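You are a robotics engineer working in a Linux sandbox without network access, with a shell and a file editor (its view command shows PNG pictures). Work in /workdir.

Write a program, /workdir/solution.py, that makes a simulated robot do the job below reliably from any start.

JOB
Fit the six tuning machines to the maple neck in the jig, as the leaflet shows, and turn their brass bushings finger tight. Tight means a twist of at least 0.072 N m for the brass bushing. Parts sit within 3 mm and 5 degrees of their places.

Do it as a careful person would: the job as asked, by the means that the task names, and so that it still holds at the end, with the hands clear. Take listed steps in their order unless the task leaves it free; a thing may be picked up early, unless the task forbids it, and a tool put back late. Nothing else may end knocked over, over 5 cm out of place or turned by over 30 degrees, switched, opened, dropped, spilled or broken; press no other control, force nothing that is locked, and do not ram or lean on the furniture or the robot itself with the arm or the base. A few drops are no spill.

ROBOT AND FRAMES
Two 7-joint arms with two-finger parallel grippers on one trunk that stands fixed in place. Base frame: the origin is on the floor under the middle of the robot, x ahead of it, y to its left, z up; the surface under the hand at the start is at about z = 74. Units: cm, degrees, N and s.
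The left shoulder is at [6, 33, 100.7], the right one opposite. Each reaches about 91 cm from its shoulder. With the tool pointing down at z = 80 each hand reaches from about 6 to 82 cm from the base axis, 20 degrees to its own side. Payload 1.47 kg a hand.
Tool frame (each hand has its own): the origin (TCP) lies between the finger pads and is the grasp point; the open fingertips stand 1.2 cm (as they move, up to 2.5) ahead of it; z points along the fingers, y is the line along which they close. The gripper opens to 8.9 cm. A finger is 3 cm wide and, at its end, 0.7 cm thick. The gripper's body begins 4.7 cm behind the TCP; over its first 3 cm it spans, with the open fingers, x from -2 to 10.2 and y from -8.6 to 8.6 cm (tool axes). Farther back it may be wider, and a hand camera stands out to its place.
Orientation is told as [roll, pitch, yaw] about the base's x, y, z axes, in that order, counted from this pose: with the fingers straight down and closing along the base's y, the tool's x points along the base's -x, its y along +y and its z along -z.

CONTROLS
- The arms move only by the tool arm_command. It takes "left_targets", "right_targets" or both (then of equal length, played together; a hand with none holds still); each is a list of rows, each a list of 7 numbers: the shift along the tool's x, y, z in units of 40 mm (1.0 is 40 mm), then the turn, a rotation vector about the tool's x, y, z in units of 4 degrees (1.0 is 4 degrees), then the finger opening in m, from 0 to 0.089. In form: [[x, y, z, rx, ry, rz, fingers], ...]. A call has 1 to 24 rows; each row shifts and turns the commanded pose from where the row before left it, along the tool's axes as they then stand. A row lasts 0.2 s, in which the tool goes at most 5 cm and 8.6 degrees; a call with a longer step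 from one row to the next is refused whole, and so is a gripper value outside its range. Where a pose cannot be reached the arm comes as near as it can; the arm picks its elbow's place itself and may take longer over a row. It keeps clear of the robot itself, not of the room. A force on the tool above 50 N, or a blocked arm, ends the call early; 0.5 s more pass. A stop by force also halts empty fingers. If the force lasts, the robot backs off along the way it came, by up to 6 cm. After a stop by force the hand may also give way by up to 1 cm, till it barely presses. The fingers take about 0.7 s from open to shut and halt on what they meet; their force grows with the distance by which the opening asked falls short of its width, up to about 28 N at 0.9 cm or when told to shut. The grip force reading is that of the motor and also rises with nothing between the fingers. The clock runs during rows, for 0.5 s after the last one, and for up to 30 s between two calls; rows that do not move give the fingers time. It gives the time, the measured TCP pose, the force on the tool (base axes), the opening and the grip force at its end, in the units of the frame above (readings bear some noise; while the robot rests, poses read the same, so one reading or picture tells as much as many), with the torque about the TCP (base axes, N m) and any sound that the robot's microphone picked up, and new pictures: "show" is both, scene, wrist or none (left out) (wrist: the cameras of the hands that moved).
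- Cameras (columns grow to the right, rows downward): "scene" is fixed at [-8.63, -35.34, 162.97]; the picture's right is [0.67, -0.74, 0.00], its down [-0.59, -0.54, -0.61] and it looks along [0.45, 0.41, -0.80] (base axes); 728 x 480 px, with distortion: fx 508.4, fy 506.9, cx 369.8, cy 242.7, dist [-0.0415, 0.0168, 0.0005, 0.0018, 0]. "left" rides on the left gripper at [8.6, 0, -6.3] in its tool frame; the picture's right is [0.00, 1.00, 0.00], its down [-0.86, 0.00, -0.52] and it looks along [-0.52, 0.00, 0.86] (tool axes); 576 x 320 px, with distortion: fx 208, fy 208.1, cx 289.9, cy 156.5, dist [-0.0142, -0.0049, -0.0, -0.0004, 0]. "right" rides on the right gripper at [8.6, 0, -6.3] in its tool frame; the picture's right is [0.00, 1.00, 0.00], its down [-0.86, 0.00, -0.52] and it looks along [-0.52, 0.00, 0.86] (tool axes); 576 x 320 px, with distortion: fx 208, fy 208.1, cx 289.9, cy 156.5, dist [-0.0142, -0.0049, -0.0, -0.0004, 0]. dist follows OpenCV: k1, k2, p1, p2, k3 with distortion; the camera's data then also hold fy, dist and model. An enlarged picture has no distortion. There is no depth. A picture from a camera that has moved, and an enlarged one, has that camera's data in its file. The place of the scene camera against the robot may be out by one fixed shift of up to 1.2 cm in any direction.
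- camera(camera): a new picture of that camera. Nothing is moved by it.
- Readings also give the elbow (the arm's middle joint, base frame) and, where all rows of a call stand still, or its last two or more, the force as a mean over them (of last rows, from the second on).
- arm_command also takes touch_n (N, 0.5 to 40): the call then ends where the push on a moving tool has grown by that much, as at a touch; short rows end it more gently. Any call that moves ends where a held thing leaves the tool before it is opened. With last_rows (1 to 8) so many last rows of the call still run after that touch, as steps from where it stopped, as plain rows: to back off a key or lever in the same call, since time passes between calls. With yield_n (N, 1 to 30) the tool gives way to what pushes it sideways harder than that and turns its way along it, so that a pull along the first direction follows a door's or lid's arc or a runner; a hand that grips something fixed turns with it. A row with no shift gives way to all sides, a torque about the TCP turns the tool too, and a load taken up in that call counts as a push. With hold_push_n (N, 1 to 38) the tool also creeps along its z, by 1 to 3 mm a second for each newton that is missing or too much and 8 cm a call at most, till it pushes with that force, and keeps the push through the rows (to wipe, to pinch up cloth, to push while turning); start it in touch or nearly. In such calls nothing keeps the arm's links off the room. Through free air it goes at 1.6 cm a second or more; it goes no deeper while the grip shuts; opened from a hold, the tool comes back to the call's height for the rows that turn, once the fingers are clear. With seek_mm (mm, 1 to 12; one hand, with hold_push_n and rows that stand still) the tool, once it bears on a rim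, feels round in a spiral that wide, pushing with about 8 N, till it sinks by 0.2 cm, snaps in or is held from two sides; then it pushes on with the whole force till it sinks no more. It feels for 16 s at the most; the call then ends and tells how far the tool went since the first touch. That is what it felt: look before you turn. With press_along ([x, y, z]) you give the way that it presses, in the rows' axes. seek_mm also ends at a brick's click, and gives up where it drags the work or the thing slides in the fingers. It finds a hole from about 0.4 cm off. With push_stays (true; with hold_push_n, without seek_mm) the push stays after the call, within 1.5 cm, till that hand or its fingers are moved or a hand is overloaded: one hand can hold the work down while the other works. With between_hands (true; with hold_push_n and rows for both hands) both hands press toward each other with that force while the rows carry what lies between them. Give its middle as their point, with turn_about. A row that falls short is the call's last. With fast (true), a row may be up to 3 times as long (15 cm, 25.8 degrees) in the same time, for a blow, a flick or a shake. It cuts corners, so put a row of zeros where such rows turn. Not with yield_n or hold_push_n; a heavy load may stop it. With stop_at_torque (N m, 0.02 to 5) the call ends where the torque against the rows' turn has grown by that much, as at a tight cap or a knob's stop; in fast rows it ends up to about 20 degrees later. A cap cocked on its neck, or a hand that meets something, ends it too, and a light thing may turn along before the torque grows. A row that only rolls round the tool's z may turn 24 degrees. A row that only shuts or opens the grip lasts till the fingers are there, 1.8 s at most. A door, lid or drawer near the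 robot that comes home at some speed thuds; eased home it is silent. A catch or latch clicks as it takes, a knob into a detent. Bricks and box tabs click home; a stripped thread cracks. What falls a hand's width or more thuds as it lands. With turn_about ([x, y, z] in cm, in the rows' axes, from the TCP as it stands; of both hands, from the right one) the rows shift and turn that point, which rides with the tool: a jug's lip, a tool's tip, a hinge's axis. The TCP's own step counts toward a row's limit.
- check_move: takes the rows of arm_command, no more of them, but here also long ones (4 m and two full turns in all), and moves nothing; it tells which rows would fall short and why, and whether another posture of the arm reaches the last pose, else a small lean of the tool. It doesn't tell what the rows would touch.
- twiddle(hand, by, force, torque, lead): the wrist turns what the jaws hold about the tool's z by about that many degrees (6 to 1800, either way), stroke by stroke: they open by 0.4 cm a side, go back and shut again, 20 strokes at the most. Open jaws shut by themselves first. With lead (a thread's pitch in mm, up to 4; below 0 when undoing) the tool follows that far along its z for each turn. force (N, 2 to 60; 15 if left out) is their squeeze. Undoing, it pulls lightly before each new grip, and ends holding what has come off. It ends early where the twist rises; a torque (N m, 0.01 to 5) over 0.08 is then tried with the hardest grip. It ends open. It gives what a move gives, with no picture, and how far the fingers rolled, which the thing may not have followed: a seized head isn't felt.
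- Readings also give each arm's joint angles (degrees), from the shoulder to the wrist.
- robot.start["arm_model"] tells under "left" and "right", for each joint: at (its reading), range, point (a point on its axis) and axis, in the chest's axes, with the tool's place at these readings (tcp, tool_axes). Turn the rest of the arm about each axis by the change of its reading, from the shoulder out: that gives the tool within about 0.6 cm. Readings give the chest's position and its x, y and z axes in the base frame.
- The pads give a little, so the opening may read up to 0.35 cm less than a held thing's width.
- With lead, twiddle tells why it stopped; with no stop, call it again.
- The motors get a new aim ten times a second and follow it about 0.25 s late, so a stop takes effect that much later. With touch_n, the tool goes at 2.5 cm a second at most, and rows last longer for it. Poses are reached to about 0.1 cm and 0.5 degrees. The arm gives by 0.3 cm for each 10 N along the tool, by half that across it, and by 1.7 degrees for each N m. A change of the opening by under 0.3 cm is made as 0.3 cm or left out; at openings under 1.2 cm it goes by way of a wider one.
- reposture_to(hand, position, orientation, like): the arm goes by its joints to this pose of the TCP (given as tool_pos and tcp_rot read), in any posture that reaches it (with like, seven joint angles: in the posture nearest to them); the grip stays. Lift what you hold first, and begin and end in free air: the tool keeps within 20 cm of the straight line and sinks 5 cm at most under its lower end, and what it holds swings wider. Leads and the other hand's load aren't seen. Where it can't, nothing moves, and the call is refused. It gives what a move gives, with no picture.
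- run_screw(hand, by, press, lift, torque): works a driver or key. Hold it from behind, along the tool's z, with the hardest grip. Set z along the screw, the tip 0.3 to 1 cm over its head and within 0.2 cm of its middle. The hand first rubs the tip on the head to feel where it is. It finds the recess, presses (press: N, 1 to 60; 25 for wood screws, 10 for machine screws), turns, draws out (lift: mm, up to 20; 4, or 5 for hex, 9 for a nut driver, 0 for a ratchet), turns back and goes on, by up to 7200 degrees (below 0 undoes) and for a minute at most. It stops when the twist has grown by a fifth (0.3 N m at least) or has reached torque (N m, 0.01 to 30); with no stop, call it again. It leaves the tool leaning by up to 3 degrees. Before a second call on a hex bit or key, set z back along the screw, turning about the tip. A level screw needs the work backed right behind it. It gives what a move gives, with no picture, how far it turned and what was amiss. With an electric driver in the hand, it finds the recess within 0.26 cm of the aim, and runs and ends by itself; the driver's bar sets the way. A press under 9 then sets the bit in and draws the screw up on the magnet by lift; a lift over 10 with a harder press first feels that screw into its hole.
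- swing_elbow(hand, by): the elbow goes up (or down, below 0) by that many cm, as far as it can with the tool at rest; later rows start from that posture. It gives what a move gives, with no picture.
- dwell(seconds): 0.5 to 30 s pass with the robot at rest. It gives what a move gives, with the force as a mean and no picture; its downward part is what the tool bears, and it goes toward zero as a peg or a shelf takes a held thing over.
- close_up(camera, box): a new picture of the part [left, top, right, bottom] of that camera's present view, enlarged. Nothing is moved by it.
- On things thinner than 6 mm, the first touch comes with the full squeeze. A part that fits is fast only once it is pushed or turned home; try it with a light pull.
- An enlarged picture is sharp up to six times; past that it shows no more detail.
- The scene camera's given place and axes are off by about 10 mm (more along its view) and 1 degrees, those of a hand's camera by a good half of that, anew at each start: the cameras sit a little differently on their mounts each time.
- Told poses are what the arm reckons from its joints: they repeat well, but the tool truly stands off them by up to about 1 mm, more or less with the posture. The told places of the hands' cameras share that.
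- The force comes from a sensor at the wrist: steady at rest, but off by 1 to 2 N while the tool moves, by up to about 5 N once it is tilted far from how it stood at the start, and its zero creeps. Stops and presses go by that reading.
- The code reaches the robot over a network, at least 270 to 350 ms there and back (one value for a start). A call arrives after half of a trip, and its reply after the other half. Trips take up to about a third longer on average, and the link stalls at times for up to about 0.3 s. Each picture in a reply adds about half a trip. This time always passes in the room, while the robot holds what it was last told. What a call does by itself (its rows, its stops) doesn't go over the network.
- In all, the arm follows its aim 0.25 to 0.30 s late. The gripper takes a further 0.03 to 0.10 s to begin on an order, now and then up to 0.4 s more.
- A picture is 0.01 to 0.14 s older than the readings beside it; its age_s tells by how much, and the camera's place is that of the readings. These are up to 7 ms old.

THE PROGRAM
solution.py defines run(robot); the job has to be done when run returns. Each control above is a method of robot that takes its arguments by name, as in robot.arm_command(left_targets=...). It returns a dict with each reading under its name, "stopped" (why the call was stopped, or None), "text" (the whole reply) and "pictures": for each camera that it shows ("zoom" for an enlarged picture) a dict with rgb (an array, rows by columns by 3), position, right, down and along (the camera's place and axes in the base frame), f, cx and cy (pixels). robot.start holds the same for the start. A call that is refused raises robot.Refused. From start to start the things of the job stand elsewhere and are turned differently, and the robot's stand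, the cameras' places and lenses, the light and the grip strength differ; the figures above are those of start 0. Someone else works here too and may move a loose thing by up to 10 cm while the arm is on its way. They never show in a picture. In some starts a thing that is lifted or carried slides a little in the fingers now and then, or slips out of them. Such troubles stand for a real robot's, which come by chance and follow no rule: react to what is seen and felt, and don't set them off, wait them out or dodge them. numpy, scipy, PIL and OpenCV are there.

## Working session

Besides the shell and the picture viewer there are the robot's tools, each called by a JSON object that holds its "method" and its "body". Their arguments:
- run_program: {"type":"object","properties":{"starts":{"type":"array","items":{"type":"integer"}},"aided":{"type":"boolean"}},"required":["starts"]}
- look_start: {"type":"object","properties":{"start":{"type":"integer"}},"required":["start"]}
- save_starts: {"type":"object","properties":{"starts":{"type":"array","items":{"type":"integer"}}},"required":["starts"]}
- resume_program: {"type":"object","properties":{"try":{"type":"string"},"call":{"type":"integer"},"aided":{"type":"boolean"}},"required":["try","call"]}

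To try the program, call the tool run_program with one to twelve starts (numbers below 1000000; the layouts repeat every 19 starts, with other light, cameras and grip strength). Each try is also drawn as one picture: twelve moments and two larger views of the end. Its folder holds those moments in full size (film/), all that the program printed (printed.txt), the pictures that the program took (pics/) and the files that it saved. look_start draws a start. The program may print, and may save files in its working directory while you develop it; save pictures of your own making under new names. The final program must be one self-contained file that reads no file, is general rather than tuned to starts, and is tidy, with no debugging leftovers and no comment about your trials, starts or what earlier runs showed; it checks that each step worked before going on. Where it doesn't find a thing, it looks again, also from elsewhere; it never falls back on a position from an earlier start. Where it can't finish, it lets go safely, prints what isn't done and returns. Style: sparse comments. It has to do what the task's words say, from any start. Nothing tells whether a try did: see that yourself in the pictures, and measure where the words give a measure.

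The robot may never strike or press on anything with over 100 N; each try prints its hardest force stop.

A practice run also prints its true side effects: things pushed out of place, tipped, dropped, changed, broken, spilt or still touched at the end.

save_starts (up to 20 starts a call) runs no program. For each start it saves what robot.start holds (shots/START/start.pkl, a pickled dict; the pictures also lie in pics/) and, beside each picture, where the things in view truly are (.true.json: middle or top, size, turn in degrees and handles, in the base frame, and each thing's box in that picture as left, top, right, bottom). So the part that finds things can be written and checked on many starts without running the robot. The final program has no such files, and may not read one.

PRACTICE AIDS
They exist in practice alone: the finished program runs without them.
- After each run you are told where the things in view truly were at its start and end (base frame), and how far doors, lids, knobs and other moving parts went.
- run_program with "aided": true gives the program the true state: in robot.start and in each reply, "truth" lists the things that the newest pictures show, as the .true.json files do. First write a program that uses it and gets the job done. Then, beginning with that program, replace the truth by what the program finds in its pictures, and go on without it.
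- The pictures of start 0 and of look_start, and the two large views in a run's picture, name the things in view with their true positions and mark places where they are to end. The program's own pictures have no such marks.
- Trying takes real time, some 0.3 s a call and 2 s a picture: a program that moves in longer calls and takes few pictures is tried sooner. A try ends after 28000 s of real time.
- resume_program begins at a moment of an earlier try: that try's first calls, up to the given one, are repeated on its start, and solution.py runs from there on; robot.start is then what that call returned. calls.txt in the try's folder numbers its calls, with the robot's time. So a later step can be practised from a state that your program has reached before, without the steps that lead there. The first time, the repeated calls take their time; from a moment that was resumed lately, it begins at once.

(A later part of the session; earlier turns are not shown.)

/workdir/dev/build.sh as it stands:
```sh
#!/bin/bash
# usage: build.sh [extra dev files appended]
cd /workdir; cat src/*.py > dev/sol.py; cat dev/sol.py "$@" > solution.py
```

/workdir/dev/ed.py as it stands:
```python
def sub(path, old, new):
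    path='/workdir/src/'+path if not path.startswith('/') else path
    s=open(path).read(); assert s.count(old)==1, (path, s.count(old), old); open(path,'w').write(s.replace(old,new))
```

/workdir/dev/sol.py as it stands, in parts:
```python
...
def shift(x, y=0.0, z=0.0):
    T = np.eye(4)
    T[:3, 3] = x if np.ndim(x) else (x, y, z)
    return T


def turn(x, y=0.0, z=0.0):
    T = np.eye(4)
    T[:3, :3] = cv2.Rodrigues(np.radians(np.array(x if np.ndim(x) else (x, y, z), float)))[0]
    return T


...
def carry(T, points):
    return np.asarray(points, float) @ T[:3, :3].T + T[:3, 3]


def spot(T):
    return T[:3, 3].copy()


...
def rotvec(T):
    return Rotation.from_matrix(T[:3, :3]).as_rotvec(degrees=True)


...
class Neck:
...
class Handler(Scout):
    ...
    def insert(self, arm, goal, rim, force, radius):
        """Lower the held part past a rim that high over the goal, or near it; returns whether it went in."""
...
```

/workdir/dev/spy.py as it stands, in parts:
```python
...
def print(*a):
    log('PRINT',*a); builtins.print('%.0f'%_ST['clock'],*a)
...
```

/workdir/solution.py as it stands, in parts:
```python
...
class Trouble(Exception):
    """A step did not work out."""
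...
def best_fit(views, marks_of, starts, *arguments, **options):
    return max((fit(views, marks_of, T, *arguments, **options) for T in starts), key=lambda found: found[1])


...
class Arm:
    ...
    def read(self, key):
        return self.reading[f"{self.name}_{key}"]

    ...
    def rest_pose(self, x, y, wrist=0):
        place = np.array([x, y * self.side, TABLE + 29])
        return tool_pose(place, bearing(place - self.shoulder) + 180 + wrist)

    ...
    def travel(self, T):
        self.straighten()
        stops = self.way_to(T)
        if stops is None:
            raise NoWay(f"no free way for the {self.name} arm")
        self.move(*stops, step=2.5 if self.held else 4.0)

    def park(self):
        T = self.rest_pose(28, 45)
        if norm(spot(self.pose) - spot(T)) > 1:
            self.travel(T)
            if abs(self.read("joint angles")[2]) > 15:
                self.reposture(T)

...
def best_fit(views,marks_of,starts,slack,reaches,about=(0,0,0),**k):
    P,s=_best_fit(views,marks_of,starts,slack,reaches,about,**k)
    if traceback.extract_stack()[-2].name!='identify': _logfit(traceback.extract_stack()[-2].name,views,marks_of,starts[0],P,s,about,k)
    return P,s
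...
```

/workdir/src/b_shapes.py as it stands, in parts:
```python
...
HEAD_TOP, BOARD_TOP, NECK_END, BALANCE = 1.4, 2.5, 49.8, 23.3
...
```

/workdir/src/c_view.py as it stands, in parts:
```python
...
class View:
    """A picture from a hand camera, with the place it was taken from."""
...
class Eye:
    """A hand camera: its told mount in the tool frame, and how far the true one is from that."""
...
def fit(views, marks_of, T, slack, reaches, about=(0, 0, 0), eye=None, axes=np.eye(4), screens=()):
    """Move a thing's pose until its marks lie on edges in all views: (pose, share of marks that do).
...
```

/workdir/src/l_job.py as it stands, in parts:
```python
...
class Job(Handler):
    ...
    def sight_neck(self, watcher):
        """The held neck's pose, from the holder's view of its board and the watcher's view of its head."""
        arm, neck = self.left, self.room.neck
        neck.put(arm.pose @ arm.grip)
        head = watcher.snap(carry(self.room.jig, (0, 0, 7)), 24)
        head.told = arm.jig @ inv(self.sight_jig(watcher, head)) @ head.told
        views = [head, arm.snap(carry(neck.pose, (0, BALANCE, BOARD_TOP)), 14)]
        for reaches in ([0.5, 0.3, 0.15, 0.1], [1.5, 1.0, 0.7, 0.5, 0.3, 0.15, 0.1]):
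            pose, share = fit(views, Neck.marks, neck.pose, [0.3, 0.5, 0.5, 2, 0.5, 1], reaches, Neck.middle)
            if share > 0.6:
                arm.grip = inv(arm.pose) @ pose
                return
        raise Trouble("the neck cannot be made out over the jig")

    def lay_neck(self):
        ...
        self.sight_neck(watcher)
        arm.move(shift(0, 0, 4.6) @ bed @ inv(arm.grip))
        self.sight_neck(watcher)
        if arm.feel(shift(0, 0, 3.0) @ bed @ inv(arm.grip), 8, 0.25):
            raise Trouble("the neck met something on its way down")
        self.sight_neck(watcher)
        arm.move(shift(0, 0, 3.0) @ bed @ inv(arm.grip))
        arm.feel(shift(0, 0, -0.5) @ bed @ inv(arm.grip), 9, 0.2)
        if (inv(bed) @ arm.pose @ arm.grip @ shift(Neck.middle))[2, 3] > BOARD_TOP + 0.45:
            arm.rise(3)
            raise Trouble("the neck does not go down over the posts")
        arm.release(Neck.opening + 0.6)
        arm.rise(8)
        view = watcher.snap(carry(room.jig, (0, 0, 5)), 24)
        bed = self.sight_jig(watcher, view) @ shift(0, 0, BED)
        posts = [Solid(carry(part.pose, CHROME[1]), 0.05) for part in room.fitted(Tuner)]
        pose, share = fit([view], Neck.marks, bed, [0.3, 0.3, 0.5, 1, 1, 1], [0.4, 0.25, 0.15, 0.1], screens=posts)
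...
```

```bash
cd /workdir && cat src/c_view.py
```

```text
# ---------------------------------------------------------------- pictures

CAMERA = (8.6, 0, -6.3)


def fingertip(opening):
    """How far the fingertips stand ahead of the TCP."""
    return float(np.interp(opening, [0, 0.6, 2, 3.5, 5, 7, 8.9], [2.42, 2.46, 2.5, 2.42, 2.25, 1.85, 1.2]))


def finger_boxes(opening):
    """(low corner, high corner) of the parts of both fingers, in the tool frame."""
    half, tip = opening / 2, fingertip(opening)
    one = [((-1.5, half, tip - 6), (1.5, half + 0.7, tip)),
           ((-1.5, half, tip - 6), (1.5, half + 1.45, tip - 2.4)),
           ((-1.9, half + 0.3, tip - 9), (1.9, half + 4.1, tip - 5.0))]
    other = [((a[0], -b[1], a[2]), (b[0], -a[1], b[2])) for a, b in one]
    return np.array(one + other)


def camera_pose(picture):
    u, _, vt = np.linalg.svd(np.stack([picture["right"], picture["down"], picture["along"]], 1))
    T = shift(picture["position"])
    T[:3, :3] = u @ vt
    return T


class View:
    """A picture from a hand camera, with the place it was taken from."""

    def __init__(self, picture, eye, opening):
        self.picture, self.eye, self.opening = picture, eye, opening
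        self.rgb = picture["rgb"].astype(np.float32)
        self.told = shift(-eye.offset) @ camera_pose(picture)
        self.tool = self.told @ inv(eye.mount)

    @property
    def camera(self):
        return self.told @ nudge(self.eye.error)

    def pixels(self, local):
        p = self.picture
        depth = np.maximum(local[..., 2], 0.5)
        x, y = local[..., 0] / depth, local[..., 1] / depth
        if "dist" in p:
            k1, k2, p1, p2, k3 = p["dist"]
            r2 = np.minimum(x * x + y * y, 3.5)
            gain = 1 + r2 * (k1 + r2 * (k2 + r2 * k3))
            x, y = (x * gain + 2 * p1 * x * y + p2 * (r2 + 2 * x * x),
                    y * gain + 2 * p2 * x * y + p1 * (r2 + 2 * y * y))
        return np.stack([p["cx"] + p["f"] * x, p["cy"] + p.get("fy", p["f"]) * y], -1)

    def project(self, points):
        return self.pixels(carry(inv(self.camera), points))

    def ray(self, pixel):
        p, local = self.picture, np.array([0.0, 0.0, 1.0])
        for _ in range(6):
            local[:2] += (pixel - self.pixels(local)) / p["f"]
        return self.camera[:3, :3] @ unit(local)

    def scale(self, point):
        """Pixels for each cm at that point."""
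        return self.picture["f"] / max(carry(inv(self.camera), point)[2], 1.0)

    def shows(self, points, margin=0.1):
        """Which of the points lie in the picture and not behind a finger."""
        uv = self.project(points)
        rows, columns = self.rgb.shape[:2]
        seen = (uv[..., 0] > 2) & (uv[..., 0] < columns - 3) & (uv[..., 1] > 2) & (uv[..., 1] < rows - 3)
        start = carry(inv(self.tool), spot(self.camera))
        way = carry(inv(self.tool), points) - start + 1e-9
        for low, high in finger_boxes(self.opening):
            a, b = (low - margin - start) / way, (high + margin - start) / way
            enter, leave = np.minimum(a, b).max(-1), np.maximum(a, b).min(-1)
            seen &= ~((enter < leave) & (enter < 1))
        return seen

    def sample(self, points, image=None):
        uv = self.project(points).astype(np.float32)
        return cv2.remap(self.rgb if image is None else image, uv[..., 0], uv[..., 1], cv2.INTER_LINEAR,
                         borderMode=cv2.BORDER_REPLICATE)


class Eye:
    """A hand camera: its told mount in the tool frame, and how far the true one is from that."""

    def __init__(self, picture, tool):
        self.lens = {key: value for key, value in picture.items() if key != "rgb"}
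        self.rows, self.columns = picture["rgb"].shape[:2]
        self.mount = shift(CAMERA) @ attitude(inv(tool) @ camera_pose(picture))
        self.offset = picture["position"] - carry(tool, CAMERA)
        self.error = np.zeros(6)
        self.table = None

    def compare(self, picture, tool):
        """Keep a running mean of how far the told places of camera and tool disagree."""
        self.offset = 0.8 * self.offset + 0.2 * (picture["position"] - carry(tool, CAMERA))

    def box(self, tool, point, width):
        """The part of the picture that spans that width around a point."""
        x, y, depth = carry(inv(tool @ self.mount @ nudge(self.error)), point)
        size = np.array([self.columns, self.rows])
        half = size / 2 * np.clip(width * self.lens["f"] / depth / self.columns, 1 / 6, 1)
        middle = np.array([self.lens["cx"], self.lens["cy"]]) + self.lens["f"] * np.array([x, y]) / depth
        middle = np.clip(middle, half, size - half)
        return [int(round(v)) for v in (*(middle - half), *(middle + half))]


class Chart:
    """A grid of cells on the xy plane of a pose; rows run along its x."""

    def __init__(self, T, xs, ys, cell):
        self.T, self.cell, self.corner = T, cell, np.array([xs[0], ys[0]], float)
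        x, y = np.meshgrid(np.arange(xs[0], xs[1], cell), np.arange(ys[0], ys[1], cell), indexing="ij")
        self.local = np.stack([x, y, 0 * x], -1)
        self.points = carry(T, self.local)
        self.shape = x.shape

    def point(self, row, column):
        return carry(self.T, np.r_[self.corner + self.cell * np.array([row, column]), 0])

    def fill(self, outline, value=1.0, image=None):
        image = np.zeros(self.shape, np.float32) if image is None else image
        corners = ((np.asarray(outline)[:, :2] - self.corner) / self.cell)[:, ::-1]
        return cv2.fillPoly(image, [np.round(corners * 16).astype(np.int32)], value, shift=4)


def blur(image, sigma):
    return cv2.GaussianBlur(image, (0, 0), sigma)


def chroma(rgb):
    """log(green / red) and log(green / blue); a colour cast only offsets them."""
    logs = np.log(rgb + 8.0)
    return np.stack([logs[..., 1] - logs[..., 0], logs[..., 1] - logs[..., 2]], -1)


def correlation(laid, seen, pattern, area):
    """How well a pattern, within its area, correlates with the seen cells around each cell."""
    def slide(a, b):
        return cv2.filter2D(a, -1, b, borderType=cv2.BORDER_CONSTANT)

    laid, pattern = (laid - (laid * seen).sum() / (seen.sum() + 1)) * seen, pattern * area
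    count = np.maximum(slide(seen, area), 1)
    s, t = slide(laid, area), slide(seen, pattern)
    spread = (np.maximum(slide(laid ** 2, area) - s * s / count, 0.003 * count)
              * np.maximum(slide(seen, pattern ** 2) - t * t / count, 0.003 * count))
    return (slide(laid, pattern) - s * t / count) / np.sqrt(spread) * np.sqrt(count / area.sum())


def best_match(view, chart, image, draw, angles, radius, screens=()):
    """Where a drawn pattern best correlates with a view laid on the chart: (score, pose)."""
    laid = view.sample(chart.points, image)
    seen = view.shows(chart.points, 0.5).astype(np.float32)
    for solid in screens:
        seen[solid.hides(chart.points - 1.5 * UP, spot(view.camera), 0.3)] = 0
    stamp = Chart(np.eye(4), (-radius, radius + 1e-6), (-radius, radius + 1e-6), chart.cell)
    best = (0.0, None)
    for angle in angles:
        pattern, area = draw(stamp, yawed(angle))
        score = correlation(laid, seen, blur(pattern, 1.0), area)
        row, column = np.unravel_index(score.argmax(), score.shape)
        if score[row, column] > best[0]:
            best = (float(score[row, column]), shift(chart.point(row, column)) @ attitude(chart.T) @ yawed(angle))
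    return best


# ---------------------------------------------------------------- fitting outlines to edges

ANY_EDGE, LIGHT_INSIDE, DARK_INSIDE, RED_INSIDE, RED_OUTSIDE, YELLOW_INSIDE = range(6)


def marks_on(loop, kind, spacing, inset=0.0):
    """Rows of (point, tangent, inward direction, kind of edge) along a closed loop."""
    loop = np.asarray(loop, float)
    ahead = np.roll(loop, -1, 0)
    axis = unit(np.cross(loop - loop.mean(0), ahead - loop.mean(0)).sum(0))
    rows, run = [], 0.0
    for a, b in zip(loop, ahead):
        length = norm(b - a) - 2 * inset
        count = int((run + length) / spacing) - int(run / spacing) if length > 0 else 0
        run += max(length, 0)
        along = unit(b - a)
        for k in range(count):
            rows.append(np.r_[a + along * (inset + length * (k + 0.5) / count), along, np.cross(axis, along), kind])
    return np.array(rows).reshape(-1, 10)


def flatten(points, eye):
    """Points as seen from the eye, on a plane square to the line of sight."""
    look = unit(points.mean(0) - eye) if points.ndim > 1 else unit(points - eye)
    local = (points - eye) @ swing(UP, look)[:3, :3]
    return (local[:, :2] / local[:, 2:]).astype(np.float32)


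def silhouette(solid, eye):
    return solid[cv2.convexHull(flatten(solid, eye) * 1000, returnPoints=False)[:, 0]]


def covered(points, solid, eye, margin=0.03):
    """Which points appear inside the outline of a convex solid, or within the margin of it."""
    flat = flatten(np.vstack([solid, points]), eye) * float(norm(solid.mean(0) - eye))
    hull = cv2.convexHull(flat[:len(solid)])
    return np.array([cv2.pointPolygonTest(hull, (float(u), float(v)), True) > -margin
                     for u, v in flat[len(solid):]], bool)


def find_edges(view, T, marks, reach):
    """For each mark in view: its point, the nearby edge's pixel, the normal there and whether there is one."""
    points = carry(T, marks[:, :3])
    seen = view.shows(points)
    marks, points = marks[seen], points[seen]
    if len(marks) == 0:
        return np.zeros((0, 3)), np.zeros((0, 2)), np.zeros((0, 2)), np.zeros(0, bool)
    uv = view.project(points)
    tangent = unit(view.project(points + 0.01 * marks[:, 3:6] @ T[:3, :3].T) - uv)
    inward = view.project(points + 0.01 * marks[:, 6:9] @ T[:3, :3].T) - uv
    normal = np.c_[-tangent[:, 1], tangent[:, 0]]
    normal *= np.where((normal * inward).sum(1) < 0, -1, 1)[:, None]
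    span = max(reach * view.scale(points.mean(0)), 2.0)
    steps = np.arange(-np.ceil(span) - 2, np.ceil(span) + 2.1, 0.5)
    lines = uv[:, None] + normal[:, None] * steps[None, :, None]
    profile = 0
    for side in (-1, 0, 1):
        q = (lines + side * tangent[:, None]).astype(np.float32)
        profile = profile + cv2.remap(view.rgb, q[..., 0], q[..., 1], cv2.INTER_CUBIC,
                                      borderMode=cv2.BORDER_REPLICATE) / 3
    slope = 2 * ndimage.gaussian_filter1d(profile, 1.6, axis=1, order=1)
    level = profile.mean(1, keepdims=True) + 8
    yellow = (slope[..., 1] / level[..., 1] - slope[..., 2] / level[..., 2]) * level[..., 1]
    light, red = slope.mean(2), slope[..., 0]
    strengths = np.stack([norm(slope, axis=2) / 1.5, light, -light, red, -red, yellow])
    strength = strengths[marks[:, 9].astype(int), np.arange(len(marks))]
    peak = (strength >= np.roll(strength, 1, 1)) & (strength >= np.roll(strength, -1, 1)) & (abs(steps) <= span)
    worth = np.where(peak, np.sqrt(np.maximum(strength, 0)) * np.exp(-0.5 * (steps / span) ** 2), 0)
    at = np.clip(worth.argmax(1), 1, len(steps) - 2)
    before, top, after = (strength[np.arange(len(marks)), at + k] for k in (-1, 0, 1))
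    offset = steps[at] + 0.5 * np.clip(0.5 * (before - after) / np.minimum(before - 2 * top + after, -1e-6), -1, 1)
    found = (worth.max(1) > 0) & (top > 1.2 + 0.012 * profile.mean((1, 2)))
    return marks[:, :3], uv + normal * offset[:, None], normal, found


def fit(views, marks_of, T, slack, reaches, about=(0, 0, 0), eye=None, axes=np.eye(4), screens=()):
    """Move a thing's pose until its marks lie on edges in all views: (pose, share of marks that do).

    slack says how far it may shift along and turn about the axes; with eye, the camera's mount is fitted too.
    """
    pivot = shift(carry(T, about)) @ attitude(axes)
    relative = inv(pivot) @ T
    slack = np.r_[slack, [0.6] * 6 if eye else []]
    values = np.r_[np.zeros(6), eye.error if eye else []]

    def moved(x):
        return pivot @ nudge(x) @ relative

    def edges(view, pose, reach):
        camera = spot(view.camera)
        marks = marks_of(carry(inv(pose), camera))
        for solid in screens:
            marks = marks[~solid.hides(carry(pose, marks[:, :3]), camera, solid.margin)]
        return find_edges(view, pose, marks, reach)

    def misses(x, found):
        pose = moved(x)
        if eye:
            eye.error = x[6:]
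        return np.concatenate([((view.project(carry(pose, points)) - edge) * normal).sum(1)[ok]
                               for view, (points, edge, normal, ok) in zip(views, found)])

    share = 0.0
    scale = np.mean([view.scale(spot(pivot)) for view in views])
    for reach in reaches:
        found = [edges(view, moved(values), reach) for view in views]
        for _ in range(4):
            miss = misses(values, found)
            if len(miss) < 12:
                return T, 0.0
            weight = 1 / (1 + (miss / max(0.5, reach * scale / 3)) ** 2)
            slopes = np.stack([(misses(values + 1e-3 * step, found) - miss) / 1e-3 for step in np.eye(len(values))], 1)
            weighted = slopes.T * weight / max(1.0, reach * scale / 3) ** 2
            values = values - np.linalg.solve(weighted @ slopes + np.diag(1 / slack ** 2),
                                              weighted @ miss + values / slack ** 2)
        share = (abs(misses(values, found)) < max(1.0, 0.04 * scale)).sum() / sum(len(f[3]) for f in found)
    return moved(values), float(share)


def best_fit(views, marks_of, starts, *arguments, **options):
    return max((fit(views, marks_of, T, *arguments, **options) for T in starts), key=lambda found: found[1])


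def nearby(T, view):
    """The pose, and the same a little nearer to the camera and farther from it."""
    return [shift(step * unit((spot(view.camera) - spot(T)) * (1, 1, 0))) @ T for step in (0, -0.15, 0.15)]
```

```bash
cd /workdir && grep -n "sight_neck\|PRINT" runs/032_start224/log.txt | head -30; sed -n 1,60p dev/mock.py
```

```text
120: 226 PRINT the tuning machine slipped out of the fingers; trying again
324: 485 PRINT the tuning machine slipped out of the fingers; trying again
400: 582   pic 96 sight_neck
402: 582   pic 97 sight_neck
403: 582   fit sight_neck [96, 97] 0.20 [48.54  2.49 85.52] y-0.0 t1.8 d [-0.01 -0.44  0.24] [-1.8  0.3  0. ]
404: 582   fit sight_neck [96, 97] 0.42 [49.08  2.74 83.49] y1.0 t2.0 d [ 0.12 -0.37 -0.29] [1.9 0.1 1. ]
405: 582 PRINT the neck cannot be made out over the jig; trying again
453: 654   pic 104 sight_neck
455: 654   pic 105 sight_neck
456: 654   fit sight_neck [104, 105] 0.78 [48.56  3.15 84.62] y0.0 t0.4 d [0.03 0.08 0.13] [ 0.5 -0.   0. ]
458: 656   pic 106 sight_neck
460: 656   pic 107 sight_neck
461: 656   fit sight_neck [106, 107] 0.81 [48.34  3.02 82.17] y-0.4 t0.3 d [-0.04 -0.04 -0.06] [ 0.3  0.2 -0.1]
463: 660   pic 108 sight_neck
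465: 660   pic 109 sight_neck
466: 660   fit sight_neck [108, 109] 0.91 [48.57  3.06 80.6 ] y0.1 t0.3 d [ 0.03 -0.03  0.05] [ 0.  -0.   0.1]
from layouts import *
class Mock:
    class Refused(Exception): pass
    def __init__(self,s):
        self.start=pickle.load(open(f'/workdir/shots/{s}/start.pkl','rb')); self.r={k:v for k,v in self.start.items() if k!='pictures'}
        self.T={}
        for h in ('left','right'):
            T=shift(self.r[h+'_tool_pos']); T[:3,:3]=Rotation.from_euler('xyz',self.r[h+'_tcp_rot'],degrees=True).as_matrix(); self.T[h]=T@FINGERS_DOWN
        self.rows=0; self.calls=0; self.job=None
    def sync(self):
        for h in self.T:
            self.r[h+'_tool_pos']=spot(self.T[h]).tolist(); self.r[h+'_tcp_rot']=tool_angles(self.T[h])[::-1].tolist()
            if self.job:
                a=getattr(self.job,h); j=list(self.r[h+'_joint angles']); ang=bearing(a.forearm(self.T[h])[1]@self.T[h][:3,:3]); old=a.side*j[6]
                self.r[h+'_joint angles']=[0,0,0,120,0,60,a.side*(old+wrap(ang-old))]
        return dict(self.r,stopped=None)
    def arm_command(self,**k):
        self.calls+=1
        for h in self.T:
            for r in k.get(h+'_targets',[]):
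                assert norm(r[:3])*4<=5 and norm(r[3:6])*4<=8.6,r
                self.T[h]=self.T[h]@shift(np.array(r[:3])*4)@turn(np.array(r[3:6])*4); self.r[h+'_grip_width']=r[6]*100; self.rows+=1; self.sync()
        return self.sync()
    def reposture_to(self,hand,position,orientation,like):
        self.T[hand]=tool_pose(position,orientation[2],orientation[1]); self.r[hand+'_joint angles']=like; return self.sync()
def setup(s):
    m=Mock(s); job=Job(m); m.job=job; job.room.jig,views=job.find_the_jig()
    for v in views: v.eye.table=table_colour(v,job.room.jig)
    job.map_room(views); return m,job
if __name__=='__main__':
  Arm.snap=lambda self,*a,**k:None
  for s in range(19):
    m,job=setup(s); t=time.time(); out=[]
    for arm in job.arms: arm.opening=2.2; arm.park()
    for arm in job.arms:
        job.use(arm); mid=carry(job.room.jig,(0,0,PLATE_TOP))
        for yaw,pitch,aside in ((0, 14, -12), (90, 22, 0), (90, -12, 11), (-90, -8, 0), (-90, 14, -11), (-40, 5, 11)):
            try: arm.look(mid,22,yaw*arm.side,pitch,30,aside*arm.side); a=tool_angles(arm.pose); out.append('%d/%d/%d'%(a[0],a[1],norm(spot(arm.pose@arm.eye.mount)-mid)))
            except Trouble as e: out.append(str(e))
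        arm.look(carry(job.room.jig, (-2, 28 * arm.side + 10, 0)), 40, 0, 12, 200); out.append('|')
    print(s,spot(job.room.jig)[:2].round(),*out,m.rows,'%.1f'%(time.time()-t))
```

```bash
cd /workdir && cat > dev/t23.py <<'EOF'
import sys; sys.path.insert(0,'/workdir/dev')
from mock import *
np.set_printoptions(suppress=True,precision=2,linewidth=220)
def load(run):
    f=open(f'/workdir/runs/{run}/pics.pkl','rb'); views={}; fits=[]
    while True:
        try: r=pickle.load(f)
        except EOFError: break
        if 'fit' in r: fits.append(r); continue
        p=dict(r['picture']); p['rgb']=cv2.imdecode(p['rgb'],1)
        e=Eye.__new__(Eye); vars(e).update(r['eye']); views[r['n']]=View(p,e,r['opening'])
    return views,fits
import glob
for run in sorted(glob.glob('/workdir/runs/03[0-2]_start*')):
    run=run.split('/')[-1]
    views,fits=load(run); seen=set()
    for r in fits:
        if r['fit']=='sight_neck' and tuple(r['views']) not in seen:
            seen.add(tuple(r['views']))
            vs=[views[n] for n in r['views']]
            for v,t,e in zip(vs,r['told'],r['errors']): v.told=t; v.eye.error=e
            if r['share']>0.6: continue
            tool=vs[1].tool; grip=inv(tool)@r['T']
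            for sag in (0,5,-5,10,-10):
              for drop in (0,0.4):
                P,s=fit(vs,Neck.marks,shift(0,0,-drop)@tool@turn(0,sag,0)@grip,[0.3,0.5,0.5,2,0.5,1],[1.5,1.0,0.7,0.5,0.3,0.15,0.1],Neck.middle)
                print(run,r['views'],sag,drop,'%.2f'%s,spot(P),rotvec(P@inv(r['T'])),carry(P,Neck.middle)-carry(r['T'],Neck.middle))
EOF
python3 dev/t23.py
```

```text
030_start234 [110, 111] 0 0 0.91 [43.68 -6.37 80.95] [ 8.55 -0.05  0.39] [ 0.02 -0.03 -0.23]
030_start234 [110, 111] 0 0.4 0.91 [43.68 -6.37 80.95] [ 8.55 -0.05  0.39] [ 0.02 -0.03 -0.23]
030_start234 [110, 111] 5 0 0.31 [43.06 -6.69 83.93] [ 2.21 -0.07 -0.87] [-0.09  0.16  0.21]
030_start234 [110, 111] 5 0.4 0.29 [43.06 -6.68 83.92] [ 2.21 -0.06 -0.86] [-0.08  0.17  0.2 ]
030_start234 [110, 111] -5 0 0.91 [43.68 -6.37 80.95] [ 8.56 -0.06  0.39] [ 0.02 -0.03 -0.23]
030_start234 [110, 111] -5 0.4 0.91 [43.68 -6.37 80.95] [ 8.56 -0.06  0.39] [ 0.02 -0.03 -0.23]
030_start234 [110, 111] 10 0 0.14 [44.13 -7.29 87.69] [-4.87  0.32  0.99] [ 0.24 -0.2   1.08]
030_start234 [110, 111] 10 0.4 0.17 [43.5  -6.11 85.43] [-0.84  0.08 -0.  ] [0.   0.89 0.47]
030_start234 [110, 111] -10 0 0.91 [43.68 -6.37 80.95] [ 8.57 -0.07  0.39] [ 0.02 -0.03 -0.23]
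030_start234 [110, 111] -10 0.4 0.91 [43.68 -6.37 80.95] [ 8.57 -0.07  0.39] [ 0.02 -0.03 -0.23]
032_start213 [72, 73] 0 0 0.83 [58.64  3.59 82.49] [ 4.79 -0.13  0.08] [ 0.   -0.06 -0.13]
032_start213 [72, 73] 0 0.4 0.83 [58.64  3.59 82.49] [ 4.79 -0.13  0.08] [ 0.   -0.06 -0.13]
032_start213 [72, 73] 5 0 0.83 [58.64  3.59 82.49] [ 4.78 -0.12  0.08] [ 0.   -0.06 -0.13]
032_start213 [72, 73] 5 0.4 0.83 [58.64  3.59 82.49] [ 4.78 -0.12  0.08] [ 0.   -0.06 -0.13]
032_start213 [72, 73] -5 0 0.83 [58.64  3.59 82.49] [ 4.81 -0.15  0.08] [ 0.   -0.06 -0.12]
032_start213 [72, 73] -5 0.4 0.83 [58.64  3.59 82.49] [ 4.79 -0.14  0.08] [ 0.   -0.06 -0.13]
032_start213 [72, 73] 10 0 0.21 [59.1   3.83 87.8 ] [-5.88 -0.39  0.86] [0.15 0.62 0.85]
032_start213 [72, 73] 10 0.4 0.23 [58.44  2.89 85.45] [-1.46 -0.23 -0.28] [-0.05 -0.4   0.3 ]
032_start213 [72, 73] -10 0 0.83 [58.64  3.59 82.48] [ 4.81 -0.15  0.08] [ 0.   -0.06 -0.12]
032_start213 [72, 73] -10 0.4 0.83 [58.64  3.59 82.48] [ 4.81 -0.15  0.08] [ 0.   -0.06 -0.12]
032_start222 [93, 94] 0 0 0.94 [53.42  3.7  80.82] [ 7.71 -0.1  -0.06] [ 0.02  0.01 -0.53]
032_start222 [93, 94] 0 0.4 0.94 [53.42  3.69 80.82] [ 7.71 -0.11 -0.06] [ 0.02  0.01 -0.53]
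032_start222 [93, 94] 5 0 0.21 [53.6   2.82 85.5 ] [-1.49 -0.05  0.3 ] [ 0.06 -0.25  0.44]
032_start222 [93, 94] 5 0.4 0.39 [54.05  2.66 83.83] [1.37 0.16 1.24] [ 0.14 -0.54 -0.06]
032_start222 [93, 94] -5 0 0.94 [53.42  3.7  80.82] [ 7.72 -0.09 -0.06] [ 0.02  0.01 -0.53]
032_start222 [93, 94] -5 0.4 0.94 [53.42  3.7  80.82] [ 7.72 -0.1  -0.06] [ 0.02  0.01 -0.53]
032_start222 [93, 94] 10 0 0.18 [53.08  3.21 87.36] [-5.51  0.2  -0.53] [-0.12  0.21  0.67]
032_start222 [93, 94] 10 0.4 0.22 [53.59  4.03 85.36] [-2.05 -0.18  0.47] [-0.03  0.97  0.08]
032_start222 [93, 94] -10 0 0.94 [53.42  3.7  80.81] [ 7.72 -0.08 -0.06] [ 0.02  0.01 -0.53]
032_start222 [93, 94] -10 0.4 0.94 [53.42  3.7  80.81] [ 7.72 -0.09 -0.06] [ 0.02  0.01 -0.53]
032_start224 [96, 97] 0 0 0.88 [48.58  3.56 80.95] [ 7.04 -0.03  0.12] [-0.02  0.06 -0.76]
032_start224 [96, 97] 0 0.4 0.88 [48.58  3.56 80.95] [ 7.04 -0.04  0.12] [-0.02  0.06 -0.76]
032_start224 [96, 97] 5 0 0.19 [48.56  2.53 85.52] [-1.96  0.07  0.01] [ 0.   -0.4   0.17]
032_start224 [96, 97] 5 0.4 0.18 [48.56  2.38 85.54] [-2.12  0.15 -0.1 ] [ 0.05 -0.55  0.13]
032_start224 [96, 97] -5 0 0.83 [48.58  3.56 80.95] [7.31 0.11 0.05] [ 0.02  0.04 -0.65]
032_start224 [96, 97] -5 0.4 0.82 [48.58  3.55 80.95] [7.   0.04 0.12] [-0.02  0.06 -0.77]
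032_start224 [96, 97] 10 0 0.16 [49.16  2.53 87.72] [-5.92 -0.01  1.08] [ 0.17 -0.34  0.75]
032_start224 [96, 97] 10 0.4 0.17 [49.16  2.54 87.69] [-6.19  0.01  1.13] [ 0.15 -0.33  0.62]
032_start224 [96, 97] -10 0 0.66 [48.59  3.57 81.02] [ 9.65  0.35 -0.59] [ 0.3  -0.19  0.34]
032_start224 [96, 97] -10 0.4 0.65 [48.59  3.57 81.02] [ 9.61  0.35 -0.57] [ 0.3  -0.19  0.32]
```

```bash
cd /workdir && cat > /tmp/e.py <<'EOF'
import sys; sys.path.insert(0,'/workdir/dev')
from ed import sub
sub('l_job.py','''        for reaches in ([0.5, 0.3, 0.15, 0.1], [1.5, 1.0, 0.7, 0.5, 0.3, 0.15, 0.1]):
            pose, share = fit(views, Neck.marks, neck.pose, [0.3, 0.5, 0.5, 2, 0.5, 1], reaches, Neck.middle)
            if share > 0.6:
''','''        near, wide = [0.5, 0.3, 0.15, 0.1], [1.5, 1.0, 0.7, 0.5, 0.3, 0.15, 0.1]
        for sag, reaches in ((0, near), (0, wide), (6, wide), (-6, wide), (11, wide), (-11, wide)):
            start = neck.pose @ shift(Neck.middle) @ turn(sag, 0, 0) @ shift(-Neck.middle)
            pose, share = fit(views, Neck.marks, start, [0.3, 0.5, 0.5, 2, 0.5, 1], reaches, Neck.middle)
            if share > 0.7 or share > 0.6 and not sag:
''')
sub('l_job.py','> BOARD_TOP + 0.45:','> BOARD_TOP + 1.0:')
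sub('l_job.py','''            arm.park()''','''            arm.park()
            arm.travel(arm.rest_pose(28, 45, 50 * arm.side))''')
EOF
python3 /tmp/e.py && dev/build.sh && python3 -c "import ast;ast.parse(open('/workdir/solution.py').read())" && tail -25 solution.py && cat src/b_shapes.py
```

```text
            for arm in self.arms:
                for remedy in (self.recover, self.recover, self.recover, self.unload):
                    with contextlib.suppress(Trouble, self.robot.Refused):
                        remedy(arm)
                    if not arm.held:
                        break
                else:
                    raise Stuck(f"there is no safe place for the {arm.held.kind.name}")


def run(robot):
    job, tries = Job(robot), collections.Counter()
    try:
        while job.to_do():
            name, *step = job.to_do()[0]
            tries[name] += 1
            if tries[name] > 10:
                raise Stuck(f"{name} failed again and again")
            job.attempt(*step)
    except Stuck as reason:
        print(f"{reason}; not done: {', '.join(step[0] for step in job.to_do())}")
    for arm in job.arms:
        with contextlib.suppress(Trouble, robot.Refused):
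            arm.park()
            arm.travel(arm.rest_pose(28, 45, 50 * arm.side))
# ---------------------------------------------------------------- shapes of the things

def at_height(outline, z):
    return np.c_[outline, np.full(len(outline), z)]


def ring(radius, z, n=20):
    angles = np.arange(n) * 2 * np.pi / n
    return at_height(radius * np.c_[np.cos(angles), np.sin(angles)], z)


def prism(outline, low, high):
    return np.vstack([at_height(outline[:, :2], low), at_height(outline[:, :2], high)])


def mirrored(half):
    half = np.array(half, float)
    return np.vstack([half, half[::-1] * (-1, 1)])


def rectangle(x0, x1, y0, y1):
    return np.array([[x0, y0], [x1, y0], [x1, y1], [x0, y1]], float)


# Jig: origin on the table under the middle of the pockets, x toward the leaflet, y toward the heel.
FLOOR, CHAMFER, PLATE_TOP, BED = 2.4, 2.88, 3.0, 3.6
PLATE = rectangle(-7.5, 7.5, -7.0, 6.8)
POSTS = [(side * 2.1, y) for side in (1, -1) for y in (3.8, 0.0, -3.8)]
POCKET = np.array([[-1.04, -1.045], [1.44, -1.045], [1.44, -0.848], [2.107, -0.848], [2.107, -1.697],
                   [4.245, -1.697], [4.245, 0.893], [2.107, 0.893], [2.107, 0.044], [1.44, 0.044],
                   [1.44, 1.045], [-1.04, 1.045]])
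POCKETS = [POCKET * np.sign(x) + (x, y) for x, y in POSTS]
SEATS = [shift(x, y, FLOOR) @ yawed(-90 * np.sign(x)) for x, y in POSTS]
JIG = [prism(PLATE, 0, PLATE_TOP), prism(rectangle(-4.6, 4.6, 6, 51), 0, 1.2),
       prism(rectangle(-4.3, 4.3, 43, 50), 0, BED), prism(rectangle(-3.8, 3.8, 46.1, 47.3), 0, 7.7)]

# Leaflet: origin under the middle of its lower edge, x toward its back.
SHEET = np.array([[0, -21, 0], [0, 21, 0], [13.4, 21, 26.5], [13.4, -21, 26.5]], float)
LEAFLET = [np.vstack([SHEET, at_height(rectangle(13.4, 19.3, -21, 21), 0), SHEET + (0.6, 0, 0)])]

# Tuning machine: origin under the post, y toward the key.
POST_TOP = 3.8
CASE = mirrored([[0.665, -0.91], [0.9, -0.675], [0.9, 1.055], [0.665, 1.29]])
KEY_OUTLINE = mirrored([[0.52, 2.29], [1.095, 2.87], [1.02, 3.72], [0.78, 3.97]]) + (0.39, 0)
KEY = np.vstack([prism(KEY_OUTLINE, 0.44, 0.7),
                 prism((KEY_OUTLINE - (0.39, 3.2)) * 0.88 + (0.39, 3.2), 0.29, 0.85)])
CHROME = [np.vstack([prism(CASE, 0, 1.2), prism(CASE * 1.08, 0.1, 1.1)]),
          prism(ring(0.3, 0, 10), 1.2, POST_TOP),
          ring(0.22, 0, 8)[:, [0, 2, 1]].repeat(2, 0) + np.tile([[0.39, 1.3, 0.6], [0.39, 2.3, 0.6]], (8, 1))]

# Bushing: origin in the end of the shank, z toward the hexagon, x toward one of its corners.
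FLANGE_FOOT, FLANGE_TOP, BUSHING_TOP, FLATS, PITCH = 0.84, 1.0, 1.5, 1.2, 0.1
HEXAGON = ring(0.697, BUSHING_TOP, 6)
BRASS = [prism(ring(0.43, 0), 0, FLANGE_FOOT), prism(ring(0.777, 0, 28), FLANGE_FOOT, FLANGE_TOP),
         prism(HEXAGON, FLANGE_TOP, BUSHING_TOP)]

# Neck: origin under the middle of the holes, y toward the heel.
HEAD_TOP, BOARD_TOP, NECK_END, BALANCE = 1.4, 2.5, 49.8, 23.3
HEAD = mirrored([[1.4, -6.89], [3.6, -5.79], [3.3, 5.79], [2.27, 8.11]])
BOARD = mirrored([[2.15, 8.4], [2.7, NECK_END]])
HOLE = ring(0.537, HEAD_TOP, 10)
NECK = [prism(HEAD, 0, HEAD_TOP), prism(BOARD * (1.02, 1), 0, BOARD_TOP + 0.2)]

PEG_BOARD = 1.0

# The hand behind its fingers, as (low corner, high corner) in the tool frame.
HAND = np.array([[(-2.2, -5.3, -8), (2.2, 5.3, -4.7)], [(-4, -5.3, -16), (4, 5.3, -7.2)],
                 [(-6, -2.2, -12), (-2, 2.2, -7.4)], [(7.6, -2.4, -9.6), (10.8, 2.4, -5.6)],
                 [(8, -2.4, -9.6), (12.2, 2.4, -6.8)], [(3, -1.5, -13), (9, 1.5, -8)],
                 [(-4.6, -4.6, -30), (4.6, 4.6, -14)]], float)
```

```bash
cd /workdir && cat > /tmp/e.py <<'EOF'
import sys; sys.path.insert(0,'/workdir/dev')
from ed import sub
sub('l_job.py','''        near, wide = [0.5, 0.3, 0.15, 0.1], [1.5, 1.0, 0.7, 0.5, 0.3, 0.15, 0.1]
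        for sag, reaches in ((0, near), (0, wide), (6, wide), (-6, wide), (11, wide), (-11, wide)):
            start = neck.pose @ shift(Neck.middle) @ turn(sag, 0, 0) @ shift(-Neck.middle)
            pose, share = fit(views, Neck.marks, start, [0.3, 0.5, 0.5, 2, 0.5, 1], reaches, Neck.middle)
            if share > 0.7 or share > 0.6 and not sag:
                arm.grip = inv(arm.pose) @ pose
                return
        raise Trouble("the neck cannot be made out over the jig")
''','''        slack = [0.3, 0.5, 0.5, 2, 0.5, 1]
        pose, share = fit(views, Neck.marks, neck.pose, slack, [0.5, 0.3, 0.15, 0.1], Neck.middle)
        if share < 0.7:
            sags = [shift(Neck.middle) @ turn(angle, 0, 0) @ shift(-Neck.middle) for angle in (0, 5, -5, 10, -10)]
            pose, share = best_fit(views, Neck.marks, [pose, *(neck.pose @ sags)], slack,
                                   [1.5, 1.0, 0.7, 0.5, 0.3, 0.15, 0.1], Neck.middle)
        if share < 0.6:
            raise Trouble("the neck cannot be made out over the jig")
        arm.grip = inv(arm.pose) @ pose
''')
sub('l_job.py','''            arm.park()
            arm.travel(arm.rest''','''            arm.travel(arm.rest''')
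EOF
python3 /tmp/e.py && dev/build.sh && python3 -c "
import numpy as np
exec(open('/workdir/solution.py').read())
sags=[turn(a,0,0) for a in (0,5)]
print((shift(1,2,3)@sags).shape)
" && awk 'length>120' solution.py | wc -l
```

```text
(2, 4, 4)
0
```

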